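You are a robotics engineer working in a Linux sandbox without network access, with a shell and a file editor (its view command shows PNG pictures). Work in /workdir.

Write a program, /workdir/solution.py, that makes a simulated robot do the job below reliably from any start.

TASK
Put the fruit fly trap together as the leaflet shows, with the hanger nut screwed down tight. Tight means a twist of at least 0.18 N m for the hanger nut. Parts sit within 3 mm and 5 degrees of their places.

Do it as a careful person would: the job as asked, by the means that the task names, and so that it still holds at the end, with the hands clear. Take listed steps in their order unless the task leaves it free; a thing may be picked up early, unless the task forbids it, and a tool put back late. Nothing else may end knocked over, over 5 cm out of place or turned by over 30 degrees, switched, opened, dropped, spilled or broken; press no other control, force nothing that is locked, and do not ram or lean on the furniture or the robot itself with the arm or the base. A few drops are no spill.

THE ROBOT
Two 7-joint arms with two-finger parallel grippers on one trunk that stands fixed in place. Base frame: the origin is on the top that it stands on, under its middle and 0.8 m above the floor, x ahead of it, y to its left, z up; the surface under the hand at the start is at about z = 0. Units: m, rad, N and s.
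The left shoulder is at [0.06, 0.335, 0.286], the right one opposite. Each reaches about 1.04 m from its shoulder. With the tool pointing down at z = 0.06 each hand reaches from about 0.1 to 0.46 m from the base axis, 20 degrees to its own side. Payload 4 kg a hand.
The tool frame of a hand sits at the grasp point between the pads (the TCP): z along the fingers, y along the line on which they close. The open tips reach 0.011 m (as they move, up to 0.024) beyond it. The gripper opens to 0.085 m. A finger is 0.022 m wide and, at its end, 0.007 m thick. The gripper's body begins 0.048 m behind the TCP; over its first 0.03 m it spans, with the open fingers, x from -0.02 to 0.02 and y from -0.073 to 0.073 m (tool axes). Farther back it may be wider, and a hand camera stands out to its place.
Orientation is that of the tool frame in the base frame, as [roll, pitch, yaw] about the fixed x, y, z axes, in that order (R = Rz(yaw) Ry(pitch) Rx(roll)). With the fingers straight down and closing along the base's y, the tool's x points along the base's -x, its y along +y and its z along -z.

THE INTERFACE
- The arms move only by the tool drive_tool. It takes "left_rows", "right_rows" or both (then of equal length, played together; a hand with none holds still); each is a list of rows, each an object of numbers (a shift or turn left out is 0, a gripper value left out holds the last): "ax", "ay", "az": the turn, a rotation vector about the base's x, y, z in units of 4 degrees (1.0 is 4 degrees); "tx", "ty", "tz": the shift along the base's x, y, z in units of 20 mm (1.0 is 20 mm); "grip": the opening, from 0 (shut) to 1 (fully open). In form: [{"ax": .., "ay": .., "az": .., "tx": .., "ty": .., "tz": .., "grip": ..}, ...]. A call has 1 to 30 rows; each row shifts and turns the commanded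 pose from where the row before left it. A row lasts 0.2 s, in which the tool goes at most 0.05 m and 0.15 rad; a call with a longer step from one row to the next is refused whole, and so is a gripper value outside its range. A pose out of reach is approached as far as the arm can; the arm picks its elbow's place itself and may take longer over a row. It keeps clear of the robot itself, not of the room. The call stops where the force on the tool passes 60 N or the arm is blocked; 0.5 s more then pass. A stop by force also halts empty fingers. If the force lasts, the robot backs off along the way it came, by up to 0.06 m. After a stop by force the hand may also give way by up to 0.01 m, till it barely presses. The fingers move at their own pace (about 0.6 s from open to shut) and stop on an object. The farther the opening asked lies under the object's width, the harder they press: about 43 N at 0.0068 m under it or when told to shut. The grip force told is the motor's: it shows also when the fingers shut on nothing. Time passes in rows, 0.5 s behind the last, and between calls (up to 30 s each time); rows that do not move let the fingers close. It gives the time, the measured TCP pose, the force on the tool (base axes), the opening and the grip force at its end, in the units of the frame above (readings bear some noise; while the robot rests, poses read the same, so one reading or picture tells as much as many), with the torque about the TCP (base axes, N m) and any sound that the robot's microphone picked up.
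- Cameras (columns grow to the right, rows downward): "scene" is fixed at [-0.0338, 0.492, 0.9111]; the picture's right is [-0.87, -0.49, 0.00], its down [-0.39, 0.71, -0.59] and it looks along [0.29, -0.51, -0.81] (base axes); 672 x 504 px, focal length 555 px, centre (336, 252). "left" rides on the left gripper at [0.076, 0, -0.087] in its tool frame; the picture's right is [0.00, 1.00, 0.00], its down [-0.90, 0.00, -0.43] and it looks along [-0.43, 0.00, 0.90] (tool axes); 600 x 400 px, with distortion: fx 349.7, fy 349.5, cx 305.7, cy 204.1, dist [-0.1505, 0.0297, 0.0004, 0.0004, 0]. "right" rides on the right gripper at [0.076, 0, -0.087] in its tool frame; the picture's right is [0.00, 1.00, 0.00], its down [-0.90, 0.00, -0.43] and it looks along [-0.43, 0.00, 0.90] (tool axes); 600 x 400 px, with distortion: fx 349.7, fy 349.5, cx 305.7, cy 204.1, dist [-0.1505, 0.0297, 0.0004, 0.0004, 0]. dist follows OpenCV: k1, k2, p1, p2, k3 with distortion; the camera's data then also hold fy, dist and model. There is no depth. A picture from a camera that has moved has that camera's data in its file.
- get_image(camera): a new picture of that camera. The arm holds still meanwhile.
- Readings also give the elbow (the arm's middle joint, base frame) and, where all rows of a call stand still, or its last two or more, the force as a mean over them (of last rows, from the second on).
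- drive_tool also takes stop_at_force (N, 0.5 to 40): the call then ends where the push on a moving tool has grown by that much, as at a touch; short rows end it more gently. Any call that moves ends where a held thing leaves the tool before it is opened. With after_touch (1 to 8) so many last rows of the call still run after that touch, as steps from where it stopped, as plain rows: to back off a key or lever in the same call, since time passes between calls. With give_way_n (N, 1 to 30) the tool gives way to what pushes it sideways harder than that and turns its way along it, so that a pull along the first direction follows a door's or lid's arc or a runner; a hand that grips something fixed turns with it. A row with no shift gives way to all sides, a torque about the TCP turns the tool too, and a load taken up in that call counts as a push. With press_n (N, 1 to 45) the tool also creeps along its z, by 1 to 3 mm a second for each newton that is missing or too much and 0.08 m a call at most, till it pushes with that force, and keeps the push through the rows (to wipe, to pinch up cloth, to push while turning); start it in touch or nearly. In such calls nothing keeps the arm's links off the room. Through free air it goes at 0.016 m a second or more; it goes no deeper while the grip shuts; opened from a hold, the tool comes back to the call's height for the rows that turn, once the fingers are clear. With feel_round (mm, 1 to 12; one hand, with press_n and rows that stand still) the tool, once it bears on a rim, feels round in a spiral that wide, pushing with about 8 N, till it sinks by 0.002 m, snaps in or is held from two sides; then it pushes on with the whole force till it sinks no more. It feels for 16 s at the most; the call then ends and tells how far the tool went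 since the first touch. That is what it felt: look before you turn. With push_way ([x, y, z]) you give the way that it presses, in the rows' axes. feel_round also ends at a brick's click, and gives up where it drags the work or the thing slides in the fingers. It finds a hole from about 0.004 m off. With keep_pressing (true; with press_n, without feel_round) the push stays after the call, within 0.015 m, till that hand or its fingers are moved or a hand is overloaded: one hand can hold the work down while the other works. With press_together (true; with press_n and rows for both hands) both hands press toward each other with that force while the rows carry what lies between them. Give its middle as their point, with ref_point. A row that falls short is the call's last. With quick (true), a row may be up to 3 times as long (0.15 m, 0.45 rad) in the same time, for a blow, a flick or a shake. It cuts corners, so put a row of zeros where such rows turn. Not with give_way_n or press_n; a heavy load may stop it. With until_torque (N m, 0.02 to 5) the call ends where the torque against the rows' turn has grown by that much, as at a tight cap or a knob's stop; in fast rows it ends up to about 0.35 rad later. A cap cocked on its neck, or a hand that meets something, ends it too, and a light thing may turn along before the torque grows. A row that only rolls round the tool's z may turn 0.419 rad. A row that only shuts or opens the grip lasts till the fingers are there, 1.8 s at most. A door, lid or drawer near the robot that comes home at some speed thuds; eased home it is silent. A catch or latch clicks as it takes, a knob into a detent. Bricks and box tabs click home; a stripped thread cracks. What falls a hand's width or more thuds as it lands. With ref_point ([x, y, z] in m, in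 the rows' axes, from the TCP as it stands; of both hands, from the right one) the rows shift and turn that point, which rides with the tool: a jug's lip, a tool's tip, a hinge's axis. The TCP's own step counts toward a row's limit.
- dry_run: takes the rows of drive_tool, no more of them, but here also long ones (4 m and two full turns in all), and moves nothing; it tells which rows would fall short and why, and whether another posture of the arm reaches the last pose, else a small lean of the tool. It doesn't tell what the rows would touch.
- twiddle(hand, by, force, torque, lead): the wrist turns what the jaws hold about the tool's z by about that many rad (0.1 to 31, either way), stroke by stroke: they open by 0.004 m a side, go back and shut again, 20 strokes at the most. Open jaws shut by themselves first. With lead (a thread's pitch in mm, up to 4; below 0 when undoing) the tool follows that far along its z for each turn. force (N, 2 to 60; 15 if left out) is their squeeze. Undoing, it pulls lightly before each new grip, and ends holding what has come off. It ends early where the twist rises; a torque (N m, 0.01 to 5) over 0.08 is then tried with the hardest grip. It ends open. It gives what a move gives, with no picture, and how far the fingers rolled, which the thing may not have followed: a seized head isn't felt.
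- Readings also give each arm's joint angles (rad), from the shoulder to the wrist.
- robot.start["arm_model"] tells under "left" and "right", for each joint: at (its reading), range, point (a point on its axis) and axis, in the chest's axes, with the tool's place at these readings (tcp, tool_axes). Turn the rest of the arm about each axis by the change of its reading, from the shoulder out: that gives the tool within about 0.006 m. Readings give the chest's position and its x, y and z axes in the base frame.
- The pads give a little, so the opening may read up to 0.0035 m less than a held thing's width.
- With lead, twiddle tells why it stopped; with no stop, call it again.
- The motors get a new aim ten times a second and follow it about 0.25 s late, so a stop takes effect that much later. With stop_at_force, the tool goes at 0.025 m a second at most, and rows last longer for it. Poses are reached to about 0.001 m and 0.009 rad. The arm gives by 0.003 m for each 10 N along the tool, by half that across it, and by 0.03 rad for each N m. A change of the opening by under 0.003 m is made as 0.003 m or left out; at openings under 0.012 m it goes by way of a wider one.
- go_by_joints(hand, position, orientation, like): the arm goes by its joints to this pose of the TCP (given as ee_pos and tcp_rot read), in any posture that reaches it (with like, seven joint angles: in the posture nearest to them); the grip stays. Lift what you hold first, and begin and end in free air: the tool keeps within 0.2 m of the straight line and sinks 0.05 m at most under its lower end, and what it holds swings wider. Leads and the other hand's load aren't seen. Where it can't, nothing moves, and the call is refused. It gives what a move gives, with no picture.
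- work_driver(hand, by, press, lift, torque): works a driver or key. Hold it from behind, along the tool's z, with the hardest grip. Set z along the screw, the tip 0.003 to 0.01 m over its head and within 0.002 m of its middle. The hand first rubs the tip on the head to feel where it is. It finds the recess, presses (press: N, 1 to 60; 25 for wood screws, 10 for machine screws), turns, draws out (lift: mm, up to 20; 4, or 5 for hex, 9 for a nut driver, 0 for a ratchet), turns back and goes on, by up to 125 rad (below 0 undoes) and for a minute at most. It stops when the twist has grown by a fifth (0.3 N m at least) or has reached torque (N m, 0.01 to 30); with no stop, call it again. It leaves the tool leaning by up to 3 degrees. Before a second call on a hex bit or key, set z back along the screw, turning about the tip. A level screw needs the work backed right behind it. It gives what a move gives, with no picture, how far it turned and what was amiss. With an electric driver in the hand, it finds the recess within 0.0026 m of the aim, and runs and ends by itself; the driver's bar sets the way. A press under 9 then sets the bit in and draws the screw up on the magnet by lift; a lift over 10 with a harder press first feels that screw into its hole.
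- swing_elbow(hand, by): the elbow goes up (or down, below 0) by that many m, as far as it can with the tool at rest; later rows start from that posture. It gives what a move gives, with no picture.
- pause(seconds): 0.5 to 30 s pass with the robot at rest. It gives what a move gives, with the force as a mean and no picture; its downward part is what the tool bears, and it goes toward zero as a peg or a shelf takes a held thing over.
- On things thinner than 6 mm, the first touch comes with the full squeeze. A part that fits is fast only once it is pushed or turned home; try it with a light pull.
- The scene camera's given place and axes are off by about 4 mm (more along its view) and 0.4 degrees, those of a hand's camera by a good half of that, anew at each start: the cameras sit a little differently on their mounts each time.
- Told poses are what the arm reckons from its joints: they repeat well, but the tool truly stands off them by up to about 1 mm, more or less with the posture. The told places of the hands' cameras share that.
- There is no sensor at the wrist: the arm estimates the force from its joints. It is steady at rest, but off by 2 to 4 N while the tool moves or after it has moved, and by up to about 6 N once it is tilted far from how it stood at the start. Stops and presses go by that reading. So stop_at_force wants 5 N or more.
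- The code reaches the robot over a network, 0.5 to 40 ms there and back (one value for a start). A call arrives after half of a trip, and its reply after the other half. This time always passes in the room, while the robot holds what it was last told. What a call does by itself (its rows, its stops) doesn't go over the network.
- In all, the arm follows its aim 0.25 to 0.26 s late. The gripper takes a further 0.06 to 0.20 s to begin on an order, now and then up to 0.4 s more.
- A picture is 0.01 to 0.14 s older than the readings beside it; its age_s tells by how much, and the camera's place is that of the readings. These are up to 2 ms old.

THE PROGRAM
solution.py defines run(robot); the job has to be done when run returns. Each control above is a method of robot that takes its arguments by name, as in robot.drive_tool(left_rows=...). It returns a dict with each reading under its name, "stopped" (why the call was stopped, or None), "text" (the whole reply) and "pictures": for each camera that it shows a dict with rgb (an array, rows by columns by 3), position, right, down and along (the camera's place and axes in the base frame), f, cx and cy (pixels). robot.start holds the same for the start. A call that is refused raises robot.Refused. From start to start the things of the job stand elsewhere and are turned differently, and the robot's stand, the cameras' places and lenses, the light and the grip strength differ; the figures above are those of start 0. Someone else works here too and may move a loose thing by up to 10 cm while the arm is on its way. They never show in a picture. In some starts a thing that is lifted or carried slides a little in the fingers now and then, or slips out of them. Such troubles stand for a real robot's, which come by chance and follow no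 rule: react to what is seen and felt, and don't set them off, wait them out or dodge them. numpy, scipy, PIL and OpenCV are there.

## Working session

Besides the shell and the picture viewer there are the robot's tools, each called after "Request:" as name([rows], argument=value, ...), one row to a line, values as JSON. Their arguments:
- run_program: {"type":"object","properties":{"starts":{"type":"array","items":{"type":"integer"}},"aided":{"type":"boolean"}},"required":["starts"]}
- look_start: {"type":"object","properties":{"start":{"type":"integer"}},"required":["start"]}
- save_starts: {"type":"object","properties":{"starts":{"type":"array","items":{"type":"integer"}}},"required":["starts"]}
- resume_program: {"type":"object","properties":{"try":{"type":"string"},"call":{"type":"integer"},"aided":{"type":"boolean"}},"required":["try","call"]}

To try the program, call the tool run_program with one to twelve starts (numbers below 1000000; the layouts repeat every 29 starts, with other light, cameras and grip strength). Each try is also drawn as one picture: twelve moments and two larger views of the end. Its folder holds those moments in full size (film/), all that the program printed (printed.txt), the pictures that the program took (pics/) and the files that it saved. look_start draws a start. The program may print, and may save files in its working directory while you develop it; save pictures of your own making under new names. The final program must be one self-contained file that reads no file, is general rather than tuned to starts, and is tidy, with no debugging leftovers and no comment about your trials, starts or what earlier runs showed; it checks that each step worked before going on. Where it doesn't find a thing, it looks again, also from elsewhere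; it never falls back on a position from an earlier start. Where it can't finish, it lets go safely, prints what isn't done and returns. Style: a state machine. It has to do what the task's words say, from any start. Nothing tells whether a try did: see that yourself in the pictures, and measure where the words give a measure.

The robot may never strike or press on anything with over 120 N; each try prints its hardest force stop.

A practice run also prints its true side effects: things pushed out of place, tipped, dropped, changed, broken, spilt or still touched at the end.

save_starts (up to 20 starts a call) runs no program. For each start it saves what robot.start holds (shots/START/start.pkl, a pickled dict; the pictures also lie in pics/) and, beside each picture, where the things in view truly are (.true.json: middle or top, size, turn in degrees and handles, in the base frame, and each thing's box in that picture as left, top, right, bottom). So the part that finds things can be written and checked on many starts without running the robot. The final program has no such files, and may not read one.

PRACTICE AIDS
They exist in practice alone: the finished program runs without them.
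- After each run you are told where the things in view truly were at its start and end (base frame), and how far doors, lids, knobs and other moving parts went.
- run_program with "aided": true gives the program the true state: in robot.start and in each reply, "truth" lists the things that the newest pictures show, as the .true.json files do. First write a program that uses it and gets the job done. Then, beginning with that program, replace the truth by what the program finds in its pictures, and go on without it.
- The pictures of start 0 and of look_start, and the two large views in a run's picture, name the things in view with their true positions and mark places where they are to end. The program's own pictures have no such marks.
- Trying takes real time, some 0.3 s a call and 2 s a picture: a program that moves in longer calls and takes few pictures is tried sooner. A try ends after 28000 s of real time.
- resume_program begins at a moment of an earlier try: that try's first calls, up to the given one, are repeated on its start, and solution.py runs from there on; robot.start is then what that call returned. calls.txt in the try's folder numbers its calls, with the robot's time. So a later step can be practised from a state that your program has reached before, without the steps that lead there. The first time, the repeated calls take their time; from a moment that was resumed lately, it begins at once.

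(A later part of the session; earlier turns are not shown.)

```bash
cd /workdir && cat src/e_arm.py src/f_bench.py
```

```text
# ---------------------------------------------------------------- the arms

class Trouble(Exception):
    """A step did not come off."""


class Chain:
    """One arm's kinematics, worked out for many postures at once."""

    def __init__(self, model, chest):
        self.rest, self.limits = np.array(model["at"]), np.array(model["range"])
        self.points, self.axes = np.array(model["point"]) + chest, unit(np.array(model["axis"]))
        self.tool = Pose(np.array(model["tcp"]) + chest, np.array(model["tool_axes"]).T)
        self.shoulder = np.r_[self.points[0, :2], self.points[1, 2]]
        self.upper, self.fore = (np.linalg.norm(self.points[i + 2] - self.points[i]) for i in (1, 3))
        self.hand = (self.tool.p - self.points[5]) @ self.tool.R[:, 2]
        self.sense = np.sign(self.axes[0, 2])

    def forward(self, joints):
        """The tool's poses, and the joints' points and axes."""
        frame, points, axes = Pose(np.zeros(3), np.eye(3)), [], []
        for point, axis, angle in zip(self.points, self.axes, (joints - self.rest).T):
            spin = turn(angle[:, None] * axis)
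            frame = frame @ Pose(point - spin @ point, spin)
            points.append(frame.p + frame.R @ point)
            axes.append(frame.R @ axis)
        return frame @ self.tool, np.stack(points, 1), np.stack(axes, 1)

    def _guess(self, goals):
        """Postures with the elbow straight up over the line from shoulder to wrist."""
        span = goals.at(-self.hand) - self.shoulder
        length = np.clip(np.linalg.norm(span, axis=1), 0.25, self.upper + self.fore - 0.01)
        bearing = np.arctan2(span[:, 1], span[:, 0])
        raised = np.arccos((self.upper ** 2 + length ** 2 - self.fore ** 2) / (2 * self.upper * length))
        joints = np.zeros((len(span), 7))
        joints[:, 0] = self.sense * bearing
        joints[:, 1] = np.arccos(unit(span)[:, 2]) - raised
        joints[:, 3] = np.arccos((length ** 2 - self.upper ** 2 - self.fore ** 2) / (2 * self.upper * self.fore))
        joints[:, 5] = 0.7
        heading = np.arctan2(goals.R[:, 0, 1], -goals.R[:, 1, 1])
        joints[:, 6] = self.sense * np.radians(wrapped(np.degrees(heading - bearing)))
        return joints

    def solve(self, goals, guess=None):
        """Postures for these tool poses, and the strain of each (inf where out of reach)."""
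        joints = self._guess(goals) if guess is None else guess.copy()
        middle, half = self.limits.mean(1), np.diff(self.limits).ravel() / 2
        for iteration in range(36):
            tool, points, axes = self.forward(joints)
            miss = np.c_[goals.p - tool.p, 0.3 * turn_between(tool.R, goals.R)]
            columns = np.concatenate([np.cross(axes, tool.p[:, None] - points), 0.3 * axes], 2)
            rows = np.swapaxes(columns, 1, 2)
            wish = -0.3 * ((joints - middle) / half) ** 7
            wish[:, :3] += 0.6 * np.cross(axes[:, :3], points[:, 3:4] - points[:, :3])[..., 2]
            wish *= iteration < 26
            left = miss[..., None] - rows @ wish[..., None]
            step = wish + (columns @ np.linalg.solve(rows @ columns + 2e-4 * np.eye(6), left))[..., 0]
            step *= np.minimum(1, 0.4 / np.abs(step).max(1, keepdims=True).clip(1e-9))
            joints = np.clip(joints + step, self.limits[:, 0] + 0.08, self.limits[:, 1] - 0.08)
        strain = (((joints - middle) / (0.92 * half)) ** 10).sum(1) + 10 * np.maximum(0.45 - points[:, 3, 2], 0)
        strain += 1.5 * np.exp(-(joints[:, 5] / 0.4) ** 2)
        return joints, np.where(np.linalg.norm(miss, axis=1) < 0.002, strain, np.inf)


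class Arm:
    """One arm with its gripper and camera. `aim` is the pose last ordered, `pose` the one measured."""

    TRAVEL_HEIGHT = 0.265

    def __init__(self, robot, name):
        self.robot, self.name = robot, name
        self.chain = Chain(robot.start["arm_model"][name], np.array(robot.start["chest position"]))
        self._read(robot.start)
        self.aim, self.mount_error = self.pose, Pose(np.zeros(3), np.eye(3))
        self.picture = robot.start["pictures"][name]
        self.mount = self.pose.inverse() @ told_camera(self.picture)
        self.side = np.sign(self.chain.shoulder[1])
        self.parking = Pose(np.array([0.1, 0.74 * self.side, 0.38]), hand_axes(0, 0))

    @property
    def parked(self):
        return np.linalg.norm(self.pose.p - self.parking.p) < 0.01

    def _read(self, reply):
        told = {key[len(self.name) + 1:]: value for key, value in reply.items() if key.startswith(self.name + "_")}
        self.pose = Pose(np.array(told["ee_pos"]), Rotation.from_euler("xyz", told["tcp_rot"]).as_matrix())
        self.joints, self.opening = np.array(told["joint angles"]), told["opening"]
        self.force, self.torque = np.array(told["contact_force"]), np.array(told["torque"])

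    def drive(self, rows, **options):
        """Plays rows; tells why they were stopped, or None."""
        for first in range(0, len(rows), 30):
            reply = self.robot.drive_tool(**{self.name + "_rows": rows[first:first + 30]}, **options)
            self._read(reply)
            if reply["stopped"] or "press_n" in options:
                self.aim = self.pose
            if reply["stopped"]:
                return reply["stopped"]
        return None

    def slide(self, *goals, step=0.04, **options):
        """Goes through the poses in straight lines, as far as it gets; tells why it was stopped, or None."""
        rows = []
        for goal in goals:
            shift, spin = goal.p - self.aim.p, turn_between(self.aim.R, goal.R)
            count = max(math.ceil(max(np.linalg.norm(shift) / step, np.linalg.norm(spin) / 0.13)), 1)
            rows += [row(shift / count, spin / count)] * count
            self.aim = goal
        stopped = self.drive(rows + [{}], **options)
        if not self.pose.near(self.aim, 0.003, 0.03):
            self.aim = self.pose
        return stopped

    def head_for(self, *goals, **options):
        """As slide, where nothing may get in the way."""
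        stopped = self.slide(*goals, **options)
        if stopped:
            raise Trouble(f"the {self.name} arm was stopped: {stopped}")

    def reach(self, *goals, **options):
        """As head_for, where it has to get all the way."""
        self.head_for(*goals, **options)
        self.confirm(goals[-1])

    def confirm(self, goal):
        if not self.pose.near(goal, 0.005, 0.05):
            raise Trouble(f"the {self.name} arm fell short of its goal")

    def lower(self, distance, step=0.005):
        """Goes straight down till it touches something; tells whether it did."""
        goal = self.aim.shifted(-distance * UP)
        touched = bool(self.slide(goal, step=step, stop_at_force=6))
        if not touched:
            self.confirm(goal)
        return touched

    def twist(self, degrees, press, **options):
        """Turns clockwise about the vertical while pressing down; tells why it was stopped, or None."""
        count = math.ceil(degrees / 10)
        return self.drive([row(np.zeros(3), -math.radians(degrees / count) * UP)] * count + [{}], press_n=press, **options)

    def high(self, pose):
        return pose.shifted(np.maximum(self.TRAVEL_HEIGHT - pose.p[..., 2:], 0) * UP)

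    def rise(self):
        if self.aim.p[2] < self.TRAVEL_HEIGHT - 0.005:
            self.head_for(self.high(self.aim), step=0.025)

    def swing(self, goal, posture):
        """Goes by the joints into this posture, or by rows that turn the hand the same way round."""
        try:
            self._read(self.robot.go_by_joints(hand=self.name, position=goal.p.tolist(), like=posture.tolist(),
                                               orientation=Rotation.from_matrix(goal.R).as_euler("xyz").tolist()))
            self.aim = goal if np.linalg.norm(self.pose.p - goal.p) < 0.003 else self.pose
        except self.robot.Refused:
            share = np.linspace(0, 1, 9)[1:-1, None]
            swept = self.chain.forward(self.joints + share * (posture - self.joints))[0].R
            self.head_for(*map(Pose, self.aim.p + share * (goal.p - self.aim.p), swept), goal)

    def grip(self, opening):
        self.drive([{"grip": opening / OPEN}])

    def holds(self, grip):
        return -0.0035 < self.opening - grip.width < 0.0025

    def look(self):
        picture = self.robot.get_image(camera=self.name)["pictures"][self.name]
        return View(picture, told_camera(picture) @ self.mount_error, self.pose, self.opening)

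    def would_see(self, hand, points):
        """The share of these points that the camera would show with the open hand in this pose."""
        return Sight(self.picture, hand @ self.mount, hand, OPEN).shows(points).mean()

    def facing(self, target, height, axes, pixel):
        """The hand's pose at this height that puts the target at this place in the picture (in focal lengths)."""
        ray, start = axes @ self.mount.R @ np.r_[pixel, 1], target - axes @ self.mount.p
        return Pose(start + ray * (height - start[..., 2:]) / ray[..., 2:], axes)


def row(shift, spin):
    values = np.r_[shift / 0.02, np.degrees(spin) / 4]
    return dict(zip(("tx", "ty", "tz", "ax", "ay", "az"), values.tolist()))


# ---------------------------------------------------------------- the work place

BOARD_HALF, BOARD_TOP = np.array([0.095, 0.38]), 0.015
# Upright keep-out cylinders as (x, y, radius, top): the robot's own posts in the base frame, and
# what stands round the board (grow bag, plant, scoop, sack), from the board's middle.
POSTS = np.array([(0.06, 0.33, 0.052, 0.4), (0.06, -0.33, 0.052, 0.4), (0.0, 0.0, 0.07, 1.0)])
ROUND_BOARD = np.array([(-0.156, 0.581, 0.168, 0.25), (0.265, 0.566, 0.18, 0.55), (0.05, -0.5, 0.1, 0.045),
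                        (0.37, -0.23, 0.2, 0.22), (0.45, -0.25, 0.17, 0.48)])


def hand_balls(opening):
    """Balls (x, y, z, radius) that fill the gripper, its camera and the wrist."""
    half, tip = opening / 2, fingertip(opening)
    pairs = [(x, half + 0.0035, tip - 0.0035, 0.0035) for x in (-0.0075, 0.0075)]
    pairs += [(x, half + 0.005, tip - 0.02, 0.006) for x in (-0.006, 0.006)]
    pairs += [(0, half + 0.013, tip - 0.042, 0.015), (0, half / 2 + 0.036, -0.05, 0.02), (0, 0.025, -0.075, 0.025),
              (0.081, 0.008, -0.097, 0.024), (0.055, 0.025, -0.155, 0.025)]
    singles = [(0, 0, -0.115, 0.04), (0.05, 0, -0.115, 0.02)] + [(0, 0, z, 0.05) for z in (-0.16, -0.21, -0.26, -0.31)]
    return np.array(pairs + [(x, -y, z, r) for x, y, z, r in pairs] + singles)


def columns_round(shape, pose):
    """Upright cylinders (x, y, radius, top) that enclose a posed shape."""
    points = pose.place(np.vstack([shape.ring_points, [0, 0, shape.height]]))
    found = []
    for top in np.unique(np.ceil(points[:, 2] / 0.004)) * 0.004:
        layer = points[points[:, 2] > top - 0.004, :2]
        middle = (layer.min(0) + layer.max(0)) / 2
        found.append((*middle, max(np.linalg.norm(layer - middle, axis=1).max(), 0.004), top))
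    return np.array(found)


class Bench:
    """The board, and the room that the things on and round it leave for a hand."""

    def __init__(self):
        self.board = np.array([0.26, 0.08])
        self.things, self.decoys = {}, []

    def trap(self):
        return self.things[BASE.name][1]

    def on_rod(self, pose):
        return np.linalg.norm((pose.p - self.trap().p)[:2]) < 0.015

    def others(self, part):
        return [thing for name, thing in self.things.items() if name != part.name]

    def extent(self):
        """The corners of the area in which parts are looked for."""
        return np.array([0.02, self.board[1] - 0.52]), self.board + (BOARD_HALF[0] - 0.005, 0.52)

    def lookouts(self, side):
        """Spots to look at that cover one side of that area: two on the board, and two before it."""
        return self.board + np.array([(-0.03, 0.14), (-0.03, 0.33), (-0.14, 0.27), (-0.14, 0.05)]) * (1, side)

    def fixtures(self):
        return np.vstack([POSTS, ROUND_BOARD + np.r_[self.board, 0, 0]])

    def may_hold(self, places):
        """Which of these places are neither taken by a fixture nor known to deceive."""
        barred = np.vstack([self.fixtures()[:, :3] + (0, 0, 0.015), *self.decoys])
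        return (np.linalg.norm(places[:, None, :2] - barred[:, :2], axis=-1) > barred[:, 2]).all(1)

    def level(self, xy):
        """The height of what bears a thing here."""
        return np.where((np.abs(xy[..., :2] - self.board) < BOARD_HALF).all(-1), BOARD_TOP, 0.0)

    def columns(self, without):
        loose = [columns_round(*thing) for name, thing in self.things.items() if name not in without]
        return np.vstack([self.fixtures(), *loose])

    def room(self, centres, radii, without=()):
        """The least gap between each set of balls and the things, the board and bench aside."""
        columns = self.columns(without)
        aside = np.linalg.norm(centres[..., None, :2] - columns[:, :2], axis=-1) - columns[:, 2]
        above = centres[..., None, 2] - columns[:, 3]
        gaps = np.hypot(np.maximum(aside, 0), np.maximum(above, 0)).min(-1)
        leaflet = self.board[0] + BOARD_HALF[0] + np.maximum(0.7 * centres[..., 2] - 0.016, 0.008)
        return (np.minimum(gaps, 0.82 * (leaflet - centres[..., 0])) - radii).min(-1)

    def headroom(self, centres, radii):
        """The least gap between each set of balls and the board or the bench."""
        aside = np.linalg.norm(np.maximum(np.abs(centres[..., :2] - self.board) - BOARD_HALF, 0), axis=-1)
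        over_board = np.hypot(aside, np.maximum(centres[..., 2] - BOARD_TOP, 0))
        return (np.minimum(over_board, centres[..., 2]) - radii).min(-1)

    def cost(self, arm, hands, openings, without=()):
        """How awkward each pose of the hand is; inf where it does not fit, or cannot be reached from above."""
        balls = np.unique(np.vstack([hand_balls(opening) for opening in openings]), axis=0)
        centres = hands.place(balls[:, :3])
        room = self.room(centres, balls[:, 3], without)
        fits = (room > 0.002) & (self.headroom(centres, balls[:, 3]) > 0.001)
        cost = np.where(fits, 60 * np.maximum(0.025 - room, 0), np.inf)
        if fits.any():
            low, joints = hands.pick(fits), None
            rise = arm.high(low).p - low.p
            shares = {0.0: 0.5, 0.4: 0.3, 1.0: 0.2} if rise.max() > 0.01 else {0.0: 1.0}
            for share, weight in shares.items():
                joints, strain = arm.chain.solve(low.shifted(share * rise), joints)
                cost[fits] += weight * strain
        return cost
```

```bash
cd /workdir && cat src/g_plan.py
```

```text
# ---------------------------------------------------------------- choosing poses

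HEADINGS = np.arange(0, 360, 15)
SPINS = Rotation.from_euler("z", HEADINGS[:, None], degrees=True).as_matrix()
HOVER = 0.10
# Places in the picture (in focal lengths) where the trap shows past the fingers and their load,
# and the pairs of them that lie far enough apart to tell its distance.
CLEAR_PIXELS = np.array([(-0.45, 0.0), (-0.3, -0.22), (0.0, -0.3), (0.3, -0.22), (0.45, 0.0)])
PIXEL_PAIRS = np.array([(0, 4), (0, 3), (1, 4), (1, 3), (0, 2), (2, 4)])

# An arm and a pose of its hand; where a part is concerned, the grip and the part's pose in the hand.
Choice = namedtuple("Choice", "cost arm hand grip held", defaults=(None,) * 4)
NO_WAY = Choice(np.inf)


def cheapest(choices):
    return min(choices, key=lambda choice: choice.cost, default=NO_WAY)


def grip_frames(grip, spins):
    """The hand's poses in the part's frame, for these turns about the part's axis."""
    axes = np.array([hand_axes(spin, grip.lean) for spin in spins])
    point = grip.height * UP + grip.aside * axes[..., 1]
    return Pose(point - (fingertip(grip.width) - grip.depth) * axes[..., 2], axes)


class Planner:
    """Weighs arms, grips and headings by reach and clearance, and shuns those that have failed."""

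    def __init__(self, arms, bench):
        self.arms, self.bench, self.failures = arms, bench, []

    def best(self, arm, hands, grip=None, without=(), extra=0.0):
        """The cheapest of these poses; staying with the same arm, on its side and turned as it is counts for it."""
        cost = self.bench.cost(arm, hands, (grip.width, grip.opening) if grip else (OPEN,), without) + extra
        cost += 0.3 * arm.parked + 2 * np.maximum(-arm.side * hands.p[:, 1] - 0.1, 0)
        cost += 0.15 * np.linalg.norm(turn_between(arm.aim.R, hands.R), axis=1)
        for failed in self.failures:
            if failed.arm is arm:
                cost += 3 * hands.near(failed.hand, 0.04, 0.5)
        return Choice(cost.min(), arm, hands.pick(cost.argmin()), grip)

    def route(self, arm, goal, load):
        """Stations (pose, posture) to a place over the goal, with the swings between them clear of everything."""
        chain, over = arm.chain, arm.high(goal)
        end = chain.solve(stacked([over]), chain.solve(stacked([goal]))[0])[0][0]
        halfway = chain.forward((arm.joints + end)[None] / 2)[0].pick(0)
        straight = (arm.aim.p + over.p) / 2
        places = (halfway.p, straight, (straight + np.r_[self.bench.board, straight[2]]) / 2)
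        vias = [Pose(place + rise * UP, halfway.R) for place in places for rise in (0, 0.05, 0.1)]
        postures, strains = chain.solve(stacked(vias), np.tile((arm.joints + end) / 2, (len(vias), 1)))
        balls = np.vstack([hand_balls(arm.opening), np.c_[load, np.zeros(len(load))]])

        def merit(stations):
            joints = np.array([arm.joints] + [posture for _, posture in stations])
            centres = chain.forward(np.linspace(joints[:-1], joints[1:], 12).reshape(-1, 7))[0].place(balls[:, :3])
            over_rod = (centres[..., 2] - balls[:, 3]).min() - BOARD_TOP - BASE.shape.height
            room = min(self.bench.room(centres, balls[:, 3]).min(), over_rod, 0.025)
            return room - 0.003 * len(stations) - 0.002 * np.abs(np.diff(joints, axis=0)).max(1).sum()

        detours = [[(via, posture)] for via, posture, strain in zip(vias, postures, strains) if strain < np.inf]
        return max((stations + [(over, end)] for stations in [[]] + detours), key=merit)

    def vantage(self, arm, target, height, lean, headings=HEADINGS):
        """A pose at this height from which the camera has the target before it."""
        axes = np.array([hand_axes(heading, lean) for heading in headings])
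        return self.best(arm, arm.facing(target, height, axes, (0.0, -0.1)))

    def close_ups(self, arm, hover, points):
        """Up to two poses round this one, well apart, from which the camera has all the points in view."""
        shifts = np.vstack([np.zeros(3), 0.05 * SPINS[::3, :, 0] + 0.02 * UP, 0.09 * SPINS[::3, :, 0] + 0.03 * UP])
        hands = Pose(hover.p + shifts, np.array([hover.R] * len(shifts)))
        cost = self.bench.cost(arm, hands, (OPEN,)) + 10 * np.linalg.norm(shifts, axis=1)
        cost += [10 * (1 - arm.would_see(hand, points)) for hand in map(Pose, *hands)]
        first = cost.argmin()
        second = np.where(np.linalg.norm(shifts - shifts[first], axis=1) > 0.045, cost, np.inf)
        return [hands.pick(costs.argmin()) for costs in (cost, second) if costs.min() < np.inf]

    def viewing(self, arm, axes):
        """For each of these turns of the hand, the cost and the places of the best two looks at the trap."""
        hands = [arm.facing(self.bench.trap().at(0.06), arm.TRAVEL_HEIGHT, axes, pixel) for pixel in CLEAR_PIXELS]
        costs = np.array([self.bench.cost(arm, poses, (OPEN,)) for poses in hands])[PIXEL_PAIRS].mean(1) / 2
        costs += 0.1 * np.arange(len(PIXEL_PAIRS))[:, None]
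        return costs.min(0), stacked(hands).p[PIXEL_PAIRS[costs.argmin(0)], np.arange(len(axes))[:, None]]

    def at_rod(self, arm, part, grip, held):
        """The hand's pose with the part on its seat."""
        hands = Pose(self.bench.trap().at(part.seat + part.short), SPINS) @ held.inverse()
        return self.best(arm, hands, grip, (BASE.name, part.name), self.viewing(arm, hands.R)[0])._replace(held=held)

    def grasp(self, arm, part, pose, grip):
        """The best way to put this grip on the part, with the jaws closing about level."""
        by_eye = part.shape.eye and grip in part.grips
        spins = (0, 180) if by_eye else HEADINGS + math.degrees(math.atan2(pose.R[2, 1], pose.R[2, 0])) * (pose.tilt() > 2)
        hands = pose @ grip_frames(grip, spins)
        slant = np.abs(hands.R[:, 2, 1])
        without = (part.name, BASE.name) if self.bench.on_rod(pose) and grip in part.grips else (part.name,)
        choice = self.best(arm, hands, grip, without, np.where(slant < 0.3, 4 * slant, np.inf))
        return choice._replace(held=choice.hand.inverse() @ pose)

    def pickup(self, part, pose, like=None):
        """The best grasp: one that leads straight onto the rod, else one to set the part down anew.

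        With `like`, only the arm and the grip of that choice are weighed.
        """
        ends = [pose] + [pose @ Pose(part.shape.height * UP, euler("x", 180))] * part.two_ended
        best = NO_WAY
        arms, options = ([like.arm], [like.grip]) if like else (self.arms, part.grips + part.handling)
        for grip in options:
            detour = 0 if grip in part.grips else 4 if -40 < grip.lean < 70 else 8
            for arm, end in ((arm, end) for arm in arms for end in ends if detour < best.cost):
                choice = self.grasp(arm, part, end, grip)
                if choice.cost < best.cost:
                    onward = detour or self.at_rod(arm, part, grip, choice.held).cost
                    best = cheapest([best, choice._replace(cost=choice.cost + (onward if onward < np.inf else 4))])
        return best

    def free_spots(self, part):
        """Some places on the board with room for the part, well apart from each other."""
        spots = self.bench.board + shift_grid(0.3, 0.025, np.eye(2))
        spots = spots[(np.abs(spots - self.bench.board) < BOARD_HALF - part.shape.radius - 0.02).all(1)]
        centres = np.c_[spots, np.full(len(spots), BOARD_TOP)][:, None]
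        room = self.bench.room(centres, part.shape.radius, (part.name,))
        chosen = []
        for index in np.argsort(0.1 * np.abs(spots[:, 1]) - np.minimum(room, 0.07)):
            if room[index] > 0.015 and all(np.linalg.norm(spots[index] - other) > 0.07 for other in chosen):
                chosen.append(spots[index])
        return chosen[:5]

    def set_down(self, arm, part, grip, held):
        """Where and how to set the part down so that it is handier afterwards."""
        level = euler("z", heading_of(held.R.T))
        options = []
        for tilt in {0} | {90, -90} if 90 in part.tilts else {0}:
            for spot in self.free_spots(part):
                rests = stacked([resting(part.shape, axes, spot, BOARD_TOP) for axes in SPINS @ euler("y", tilt) @ level.T])
                for quarter in np.arange(len(SPINS)).reshape(4 if tilt else 1, -1):
                    options.append(self.best(arm, rests.pick(quarter) @ held.inverse(), grip, (part.name,),
                                             3 * bool(tilt) + np.linalg.norm(spot - arm.pose.p[:2])))
        options = sorted((choice for choice in options if choice.cost < np.inf), key=lambda choice: choice.cost)
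        return cheapest(choice._replace(cost=choice.cost + self.pickup(part, choice.hand @ held).cost) for choice in options[:6])
```

```bash
cd /workdir && cat src/h_job.py
```

```text
# ---------------------------------------------------------------- the job

State = Enum("State", "SURVEY LOCATE APPROACH GRASP SET_DOWN ALIGN THREAD TIGHTEN INSPECT RECOVER DONE")

# Parts that are easily told come first, so that their edges are not taken for those of the others.
SEEK_ORDER = (PLATE, SHIELD, HOLDER, RING, STRAINER, SLEEVE, NUT)
# Where to try the rod's tip next when a part's hole has missed it.
PROBES = [np.zeros(3)] + [radius * MM * euler("z", angle)[:, 0] for radius, angles in
                          ((2.2, range(0, 360, 60)), (4, range(30, 360, 60))) for angle in angles]
TIGHT = 0.34
MOST_STEPS, MOST_TROUBLES, MOST_STROKES = 45, 9, 18


class Job:
    """The state machine. Each state's method does one step, checks it, and names the next state."""

    def __init__(self, robot):
        self.robot = robot
        self.arms = [Arm(robot, "left"), Arm(robot, "right")]
        self.bench = Bench()
        self.planner = Planner(self.arms, self.bench)
        self.todo = list(ORDER)
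        self.choice = Choice(0.0, self.arms[0], self.arms[0].aim)
        self.hold = None
        self.surveyed = self.tightened = False
        self.steps, self.troubles, self.failed_in = 0, 0, None

    @property
    def part(self):
        return self.todo[0]

    @property
    def arm(self):
        return self.choice.arm

    def run(self):
        state = State.SURVEY
        while state is not State.DONE and self.steps < MOST_STEPS and self.troubles < MOST_TROUBLES:
            self.steps += 1
            try:
                state = getattr(self, state.name.lower())()
            except Exception as trouble:  # whatever has gone wrong, the hand must be got clear
                print(f"{self.part.name}, {state.name.lower()}: {trouble}")
                self.troubles += 1
                self.failed_in = self.failed_in if state is State.RECOVER else state
                state = State.RECOVER
        self.finish()

    # ---- moving and looking

    def travel(self, arm, goal, rise=0.0):
        """Goes up, over in the posture that suits the goal, and down to `rise` above it."""
        arm.rise()
        holding = self.hold and self.hold.arm is arm
        load = self.hold.held.place(self.part.shape.ring_points[::5]) if holding else np.empty((0, 3))
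        for station in self.planner.route(arm, goal, load):
            arm.swing(*station)
        arm.head_for(arm.high(goal))
        if goal.p[2] + rise < arm.TRAVEL_HEIGHT - 0.002:
            arm.confirm(arm.high(goal))
            arm.reach(goal.shifted(rise * UP))

    def go(self, choice, rise=0.0):
        """Takes the other arm out of the way and the chosen one to, or over, its pose."""
        if choice.cost == np.inf:
            raise Trouble("no pose of either hand will do")
        for arm in self.arms:
            if arm is not choice.arm and not arm.parked:
                self.travel(arm, arm.parking)
        self.choice = choice
        self.travel(choice.arm, choice.hand, rise)

    def look_over(self, arm, spots, lean=25):
        """Yields pictures of the work place round those spots that this arm's camera gets to."""
        for spot in spots:
            choice = self.planner.vantage(arm, np.r_[spot, BOARD_TOP], arm.TRAVEL_HEIGHT, lean)
            if choice.cost < np.inf:
                self.go(choice)
                yield arm.look()

    def look_for(self, part, spot):
        """Looks at this spot and then all over the work place, at a new slant each time, till the part is found."""
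        lean = (25, 0, 45)[self.troubles % 3]
        for arm in sorted(self.arms, key=lambda arm: arm is not self.arm):
            spots = [spot] * (arm is self.arm) + list(self.bench.lookouts(arm.side))
            views = []
            for view in self.look_over(arm, spots, lean):
                views = views[-1:] + [view]
                if self.seek(part, [views]):
                    return
        self.bench.decoys.clear()
        raise Trouble(f"the {part.name} is not to be seen")

    def look_round(self, spot):
        """Two pictures of a spot from different sides, so that the arm's shadow does not lie on it in both."""
        views, headings = [], HEADINGS
        for _ in range(2):
            choice = self.planner.vantage(self.arm, np.r_[spot, BOARD_TOP], self.arm.TRAVEL_HEIGHT, -10, headings)
            if choice.cost < np.inf:
                self.go(choice)
                views.append(self.arm.look())
                headings = HEADINGS[np.abs(wrapped(HEADINGS - heading_of(choice.hand.R))) > 80]
        return views

    def look_at_trap(self, axes):
        """Two pictures of the trap from different sides, with the hand turned alike, and like this if it can be."""
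        arm, options = self.arm, SPINS @ axes
        costs, places = self.planner.viewing(arm, options)
        best = (costs + np.abs(wrapped(HEADINGS)) / 20).argmin()
        if costs[best] == np.inf:
            raise Trouble("the camera has no room to look at the trap")
        views = []
        arm.rise()
        for place in sorted(places[best], key=lambda place: np.linalg.norm(place - arm.aim.p)):
            hand = Pose(place, options[best])
            if arm.aim.near(hand, 0.35, 0.2):
                arm.head_for(hand)
            else:
                self.travel(arm, hand)
            views.append(arm.look())
        return views

    def seek(self, part, sets, last=None):
        """Looks for a loose part in these sets of pictures and notes where it is; tells whether it was found.

        With the pose in which it was last, the search keeps to its surroundings, and less evidence will do right there.
        """
        low, high = (last.p[:2] - 0.13, last.p[:2] + 0.13) if last else self.bench.extent()
        found = max((search([view.without(self.bench.others(part)) for view in views], part, self.bench, low, high)
                     for views in sets), key=lambda found: found.support)
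        expected = last and found.pose and np.linalg.norm(found.pose.p - last.p) < 0.006
        if found.support < part.cue.sure * (0.75 if expected else 1):
            return False
        self.bench.things[part.name] = (part.shape, found.pose)
        return True

    def find_trap(self, views, *other_shapes):
        """Measures where the trap stands; tells how far that is from where it was thought to be."""
        known, pose = self.bench.things[BASE.name]
        views = [view.without(self.bench.others(BASE) + self.load(view)) for view in views]
        found = max((fit(views, shape, scan(views, shape, pose, across).pose, (0.003, 0.003, 0.002, 0.01, 0.01, 0.01))
                     for shape in (known, *other_shapes) for across in (0.003, 0.12)), key=lambda found: found.support)
        if found.support < BASE.cue.seated:
            raise Trouble("the trap is not to be seen")
        self.bench.things[BASE.name] = (known, Pose(np.r_[found.pose.p[:2], self.bench.level(found.pose.p)], pose.R))
        return np.linalg.norm((found.pose.p - pose.p)[:2])

    def load(self, view):
        return [(self.part.shape, view.hand @ self.hold.held)] if self.hold else []

    def measure_held(self, view):
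        """Measures how the part sits in the fingers."""
        if not self.arm.holds(self.hold.grip):
            raise Trouble("it has left the fingers")
        shape, pose = self.load(view)[0]
        starts = (pose, scan([view], shape, pose, 0.008, view.camera.R.T[:2]).pose)
        slack = (0.002, 0.001, 0.002, 0.5, 2.0, 0.5)
        found = max((fit([view], shape, start, slack, view.hand.R) for start in starts), key=lambda found: found.support)
        if found.support >= 0.3:
            self.hold = self.hold._replace(held=view.hand.inverse() @ found.pose)

    def let_go(self):
        self.arm.grip(self.hold.grip.opening)
        self.hold = None

    # ---- the states

    def survey(self):
        """Finds the base, calibrates both cameras on it, and finds the board and the parts."""
        self.bench.things.clear()
        self.look_for(BASE, self.bench.board)
        self.bench.board = self.bench.trap().p[:2]
        sets = []
        for arm in self.arms:
            self.calibrate(arm)
            sets.append(list(self.look_over(arm, self.bench.lookouts(arm.side)[:2])))
        self.bench.board = board_middle(sum(sets, []), self.bench.board)
        for part in SEEK_ORDER:
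            self.seek(part, sets)
        self.surveyed, self.troubles = True, 0
        return State.APPROACH

    def calibrate(self, arm):
        """Works out how the camera sits on its mount from pictures of the base from all round."""
        views, trap = [], Pose(np.r_[self.bench.trap().p[:2], BOARD_TOP], np.eye(3))
        for headings in (HEADINGS[4:9], HEADINGS[16:21]):
            self.go(self.planner.vantage(arm, trap.at(0.05), 0.16, -18, headings))
            views.append(arm.look())
        views += self.look_at_trap(hand_axes(heading_of(arm.aim.R), 37))
        found = fit(views, BASE.shape, trap, (0.005, 0.005, 0.0002, 0.01, 0.01, 0.01, 0.005, 0.005, 0.005, 0.7, 0.7, 0.7),
                    spreads=(14, 12, 10, 8, 6, 5, 4, 3, 2, 1.5, 1, 1))
        if found.support < BASE.cue.sure:
            raise Trouble("the pictures of the base do not agree")
        arm.mount_error = arm.mount_error @ found.mount
        self.bench.things[BASE.name] = (BASE.shape, found.pose)

    def locate(self):
        """Looks for the part, beginning where it was last."""
        _, last = self.bench.things.pop(self.part.name, (None, self.arm.pose))
        self.look_for(self.part, last.p[:2])
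        return State.APPROACH

    def approach(self):
        """Hovers over the part and measures it from two sides, till the grasp stays the same."""
        part, things = self.part, self.bench.things
        if part.name not in things:
            return State.LOCATE
        for _ in range(4):
            pose = things[part.name][1]
            planned = self.planner.pickup(part, pose)
            self.go(planned, HOVER)
            self.arm.grip(OPEN)
            views = []
            for hand in self.planner.close_ups(self.arm, self.arm.aim, pose.place(part.shape.ring_points)):
                self.arm.head_for(hand)
                views.append(self.arm.look())
            for waiting in (other for other in SEEK_ORDER if other in self.todo[1:] and other.name in things):
                self.seek(waiting, [views], things[waiting.name][1])
            middle = pose.at(part.shape.height / 2)[:2]
            if not (self.bench.on_rod(pose) or self.seek(part, [views], pose) or self.seek(part, [self.look_round(middle)], pose)):
                self.bench.decoys.append((*middle, 0.02))
                raise Trouble("it is not where it was seen")
            choice = self.planner.pickup(part, things[part.name][1], planned)
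            if choice.cost < np.inf and choice.hand.near(planned.hand, 0.025, 0.6):
                if not self.arm.aim.near(choice.hand.shifted(HOVER * UP), 0.12, 0.6):
                    self.go(choice, HOVER)
                self.choice = choice
                return State.GRASP
        raise Trouble("it does not keep its place")

    def grasp(self):
        """Goes down round the part, makes sure that it is still there, and shuts the fingers."""
        arm, part, (_, _, hand, grip, held) = self.arm, self.part, self.choice
        arm.grip(grip.opening)
        arm.reach(hand.shifted(HOVER * UP))
        if arm.lower(HOVER):
            raise Trouble("the fingers met something on the way down")
        found = fit([arm.look()], part.shape, hand @ held, (0.002, 0.002, 0.0005, 0.3, 0.3, 0.01))
        shift = (found.pose.p - (hand @ held).p) * (1, 1, 0)
        if found.support < 0.5 * part.cue.sure or np.linalg.norm(shift) > 0.006:
            raise Trouble("it is not between the fingers")
        if np.linalg.norm(shift) > 0.0012:
            arm.reach(hand.shifted(shift))
        arm.grip(0.0)
        if not arm.holds(grip):
            self.bench.decoys += [(*(hand @ held).at(part.shape.height / 2)[:2], 0.02)] * (arm.opening < 0.002)
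            raise Trouble(f"the fingers shut to {arm.opening / MM:.1f} mm")
        self.hold = self.choice
        on_rod = self.bench.on_rod(self.bench.things.pop(part.name)[1])
        if part is NUT and on_rod:
            return State.TIGHTEN
        arm.reach(arm.aim.shifted(0.03 * UP), step=0.015)
        return State.ALIGN if grip in part.grips else State.SET_DOWN

    def set_down(self):
        """Sets the part down on a free spot, upright if the grip allows."""
        arm, part = self.arm, self.part
        self.measure_held(arm.look())
        choice = self.planner.set_down(arm, part, self.hold.grip, self.hold.held)
        self.go(choice, HOVER)
        pose = choice.hand @ self.hold.held
        self.measure_held(arm.look())
        hand = pose @ self.hold.held.inverse()
        arm.reach(hand.shifted(HOVER * UP))
        touched = arm.lower(HOVER - 0.008) or arm.lower(0.012, step=0.002)
        if not arm.holds(self.hold.grip) or (touched and arm.pose.p[2] > hand.p[2] + 0.01):
            raise Trouble("it did not get down to the board")
        self.let_go()
        self.bench.things[part.name] = (part.shape, pose)
        arm.reach(arm.aim.shifted(HOVER * UP), step=0.02)
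        return State.APPROACH

    def align(self):
        """Measures the trap with the hand turned as it will be on the rod, so that the camera's errors cancel."""
        for _ in range(3):
            choice = self.planner.at_rod(self.arm, self.part, self.hold.grip, self.hold.held)
            if choice.cost == np.inf:
                return State.SET_DOWN
            self.choice = choice
            views = self.look_at_trap(choice.hand.R)
            self.measure_held(views[-1])
            if self.find_trap(views) < 0.015:
                return State.THREAD
        raise Trouble("the trap does not keep its place")

    def thread(self):
        """Lowers the part over the rod and down to its seat."""
        arm, part, trap, tip = self.arm, self.part, self.bench.trap(), BASE.shape.height
        axes, seat = (self.choice.hand @ self.choice.held).R, part.seat + part.short

        def hand_at(height, aside=0.0):
            return Pose(trap.at(height) + aside, axes) @ self.hold.held.inverse()

        def foot():
            return (arm.pose @ self.hold.held).p[2] - trap.p[2]

        self.travel(arm, hand_at(seat), tip + 0.008 - seat)
        self.measure_held(arm.look())
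        if part is NUT:
            arm.reach(hand_at(tip + 0.006, 0.008 * axes[:, 0]))
            if not arm.lower(0.012, step=0.002):
                raise Trouble("the rod's tip is not under it")
            tip = foot()
            arm.reach(arm.aim.shifted(0.005 * UP))
        entry = 0.008 if part is NUT else min(tip - seat - 0.008, 0.02)
        for probe in PROBES:
            arm.reach(hand_at(tip + 0.004, probe))
            if not arm.lower(entry + 0.004, step=0.002) or (part is NUT and foot() < tip - 0.002):
                break
            arm.reach(arm.aim.shifted((tip + 0.004 - foot()) * UP))
        else:
            raise Trouble("its hole does not find the rod")
        if not arm.holds(self.hold.grip):
            raise Trouble("it has left the fingers")
        if part is NUT:
            return State.TIGHTEN
        for nudge in PROBES[:7]:
            arm.reach(hand_at(foot(), probe + nudge))
            stopped = arm.lower(max(foot() - seat - 0.008, 0.0)) or arm.lower(foot() - seat + 0.003 * (not part.short), 0.002)
            if not stopped or foot() < seat + 0.003:
                break
            arm.reach(arm.aim.shifted(0.004 * UP))
        self.let_go()
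        return State.INSPECT

    def tighten(self):
        """Screws the nut down in half turns, pressing on it so that the base does not turn along."""
        arm, grip, axis = self.arm, self.hold.grip, None
        bearing = math.degrees(math.atan2(*(arm.pose.p - arm.chain.shoulder)[1::-1]))
        loose = [0.05]
        for stroke in range(MOST_STROKES):
            limit = np.median(loose) + TIGHT
            while (left := 90 + wrapped(heading_of(arm.pose.R) - bearing)) > 5:
                if arm.twist(left, 12 if stroke < 3 else 25, until_torque=TIGHT) or arm.torque[2] > limit:
                    if np.mean([(arm.twist(3, 32), arm.torque[2])[1] for _ in range(4)]) > limit:
                        self.tightened = True
                        self.let_go()
                        return State.INSPECT
            loose.append(arm.torque[2])
            if axis is None:
                axis = arm.pose.p + arm.pose.R[:, 0] * self.hold.held.at(NUT.shape.height / 2)[0]
            place, heading = np.r_[axis[:2], arm.pose.p[2]], heading_of(arm.pose.R)
            arm.grip(grip.opening)
            arm.head_for(arm.aim.shifted(0.02 * UP))
            arm.reach(*(Pose(place + 0.004 * UP, hand_axes(heading + angle, 0)) for angle in (90, 180)),
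                      Pose(place, hand_axes(heading + 180, 0)))
            arm.grip(0.0)
            if not arm.holds(grip):
                raise Trouble("the fingers have lost the eye")
        raise Trouble("it does not come tight")

    def inspect(self):
        """Looks whether the part has come to its seat."""
        part = self.part
        self.arm.rise()
        views = self.look_at_trap(hand_axes(heading_of(self.arm.aim.R), 25))
        grown = Shape(*self.bench.things[BASE.name][0].sections, *part.shape.raised(part.seat))
        self.find_trap(views, grown)
        trap = self.bench.trap()
        found = on_the_rod(views, part, trap)
        if found.support < part.cue.seated:
            raise Trouble("it is not on the trap")
        off = found.pose.p - trap.at(part.seat)
        if np.abs(off).max() > 0.003 or found.pose.tilt() > 4 or (part is NUT and not self.tightened):
            self.bench.things[part.name] = (part.shape, found.pose)
            raise Trouble(f"it sits {np.linalg.norm(off) / MM:.1f} mm and {found.pose.tilt():.0f} degrees off its seat")
        self.bench.things[BASE.name] = (grown, trap)
        print(f"{part.name}: in place")
        self.todo.pop(0)
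        self.steps = self.troubles = 0
        self.planner.failures.clear()
        self.bench.decoys.clear()
        return State.APPROACH if self.todo else State.DONE

    def recover(self):
        """Gets the hand clear after a step has failed, and takes the job up where it can."""
        arm = self.arm
        self.planner.failures.append(self.choice)
        arm.drive([{}])
        arm.aim = arm.pose
        if self.hold and arm.holds(self.hold.grip) and self.failed_in is not State.TIGHTEN:
            arm.rise()
            return State.ALIGN if self.troubles % 2 and self.hold.grip in self.part.grips else State.SET_DOWN
        self.hold = None
        if arm.opening < OPEN - 0.01:
            arm.grip(self.choice.grip.opening if self.choice.grip else OPEN)
        arm.rise()
        if not self.surveyed:
            return State.SURVEY
        if self.failed_in in (State.LOCATE, State.THREAD, State.TIGHTEN):
            return State.INSPECT
        return State.APPROACH if self.failed_in in (State.GRASP, State.INSPECT) else State.LOCATE

    def finish(self):
        """Puts down what is still held, takes the hands away, and says what is not done."""
        try:
            if self.hold and self.failed_in is not State.TIGHTEN and self.arm.holds(self.hold.grip):
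                self.set_down()
        except (Trouble, self.robot.Refused):
            self.arm.lower(self.arm.pose.p[2])
        if self.hold:
            self.let_go()
        try:
            self.travel(self.arm, self.arm.parking)
        except (Trouble, self.robot.Refused) as trouble:
            print(f"The hand stays where it is: {trouble}")
        missing = ", ".join(part.name for part in self.todo)
        print(f"Not done: {missing}." if missing else "The trap is together and the hanger nut is tight.")


def run(robot):
    Job(robot).run()
```

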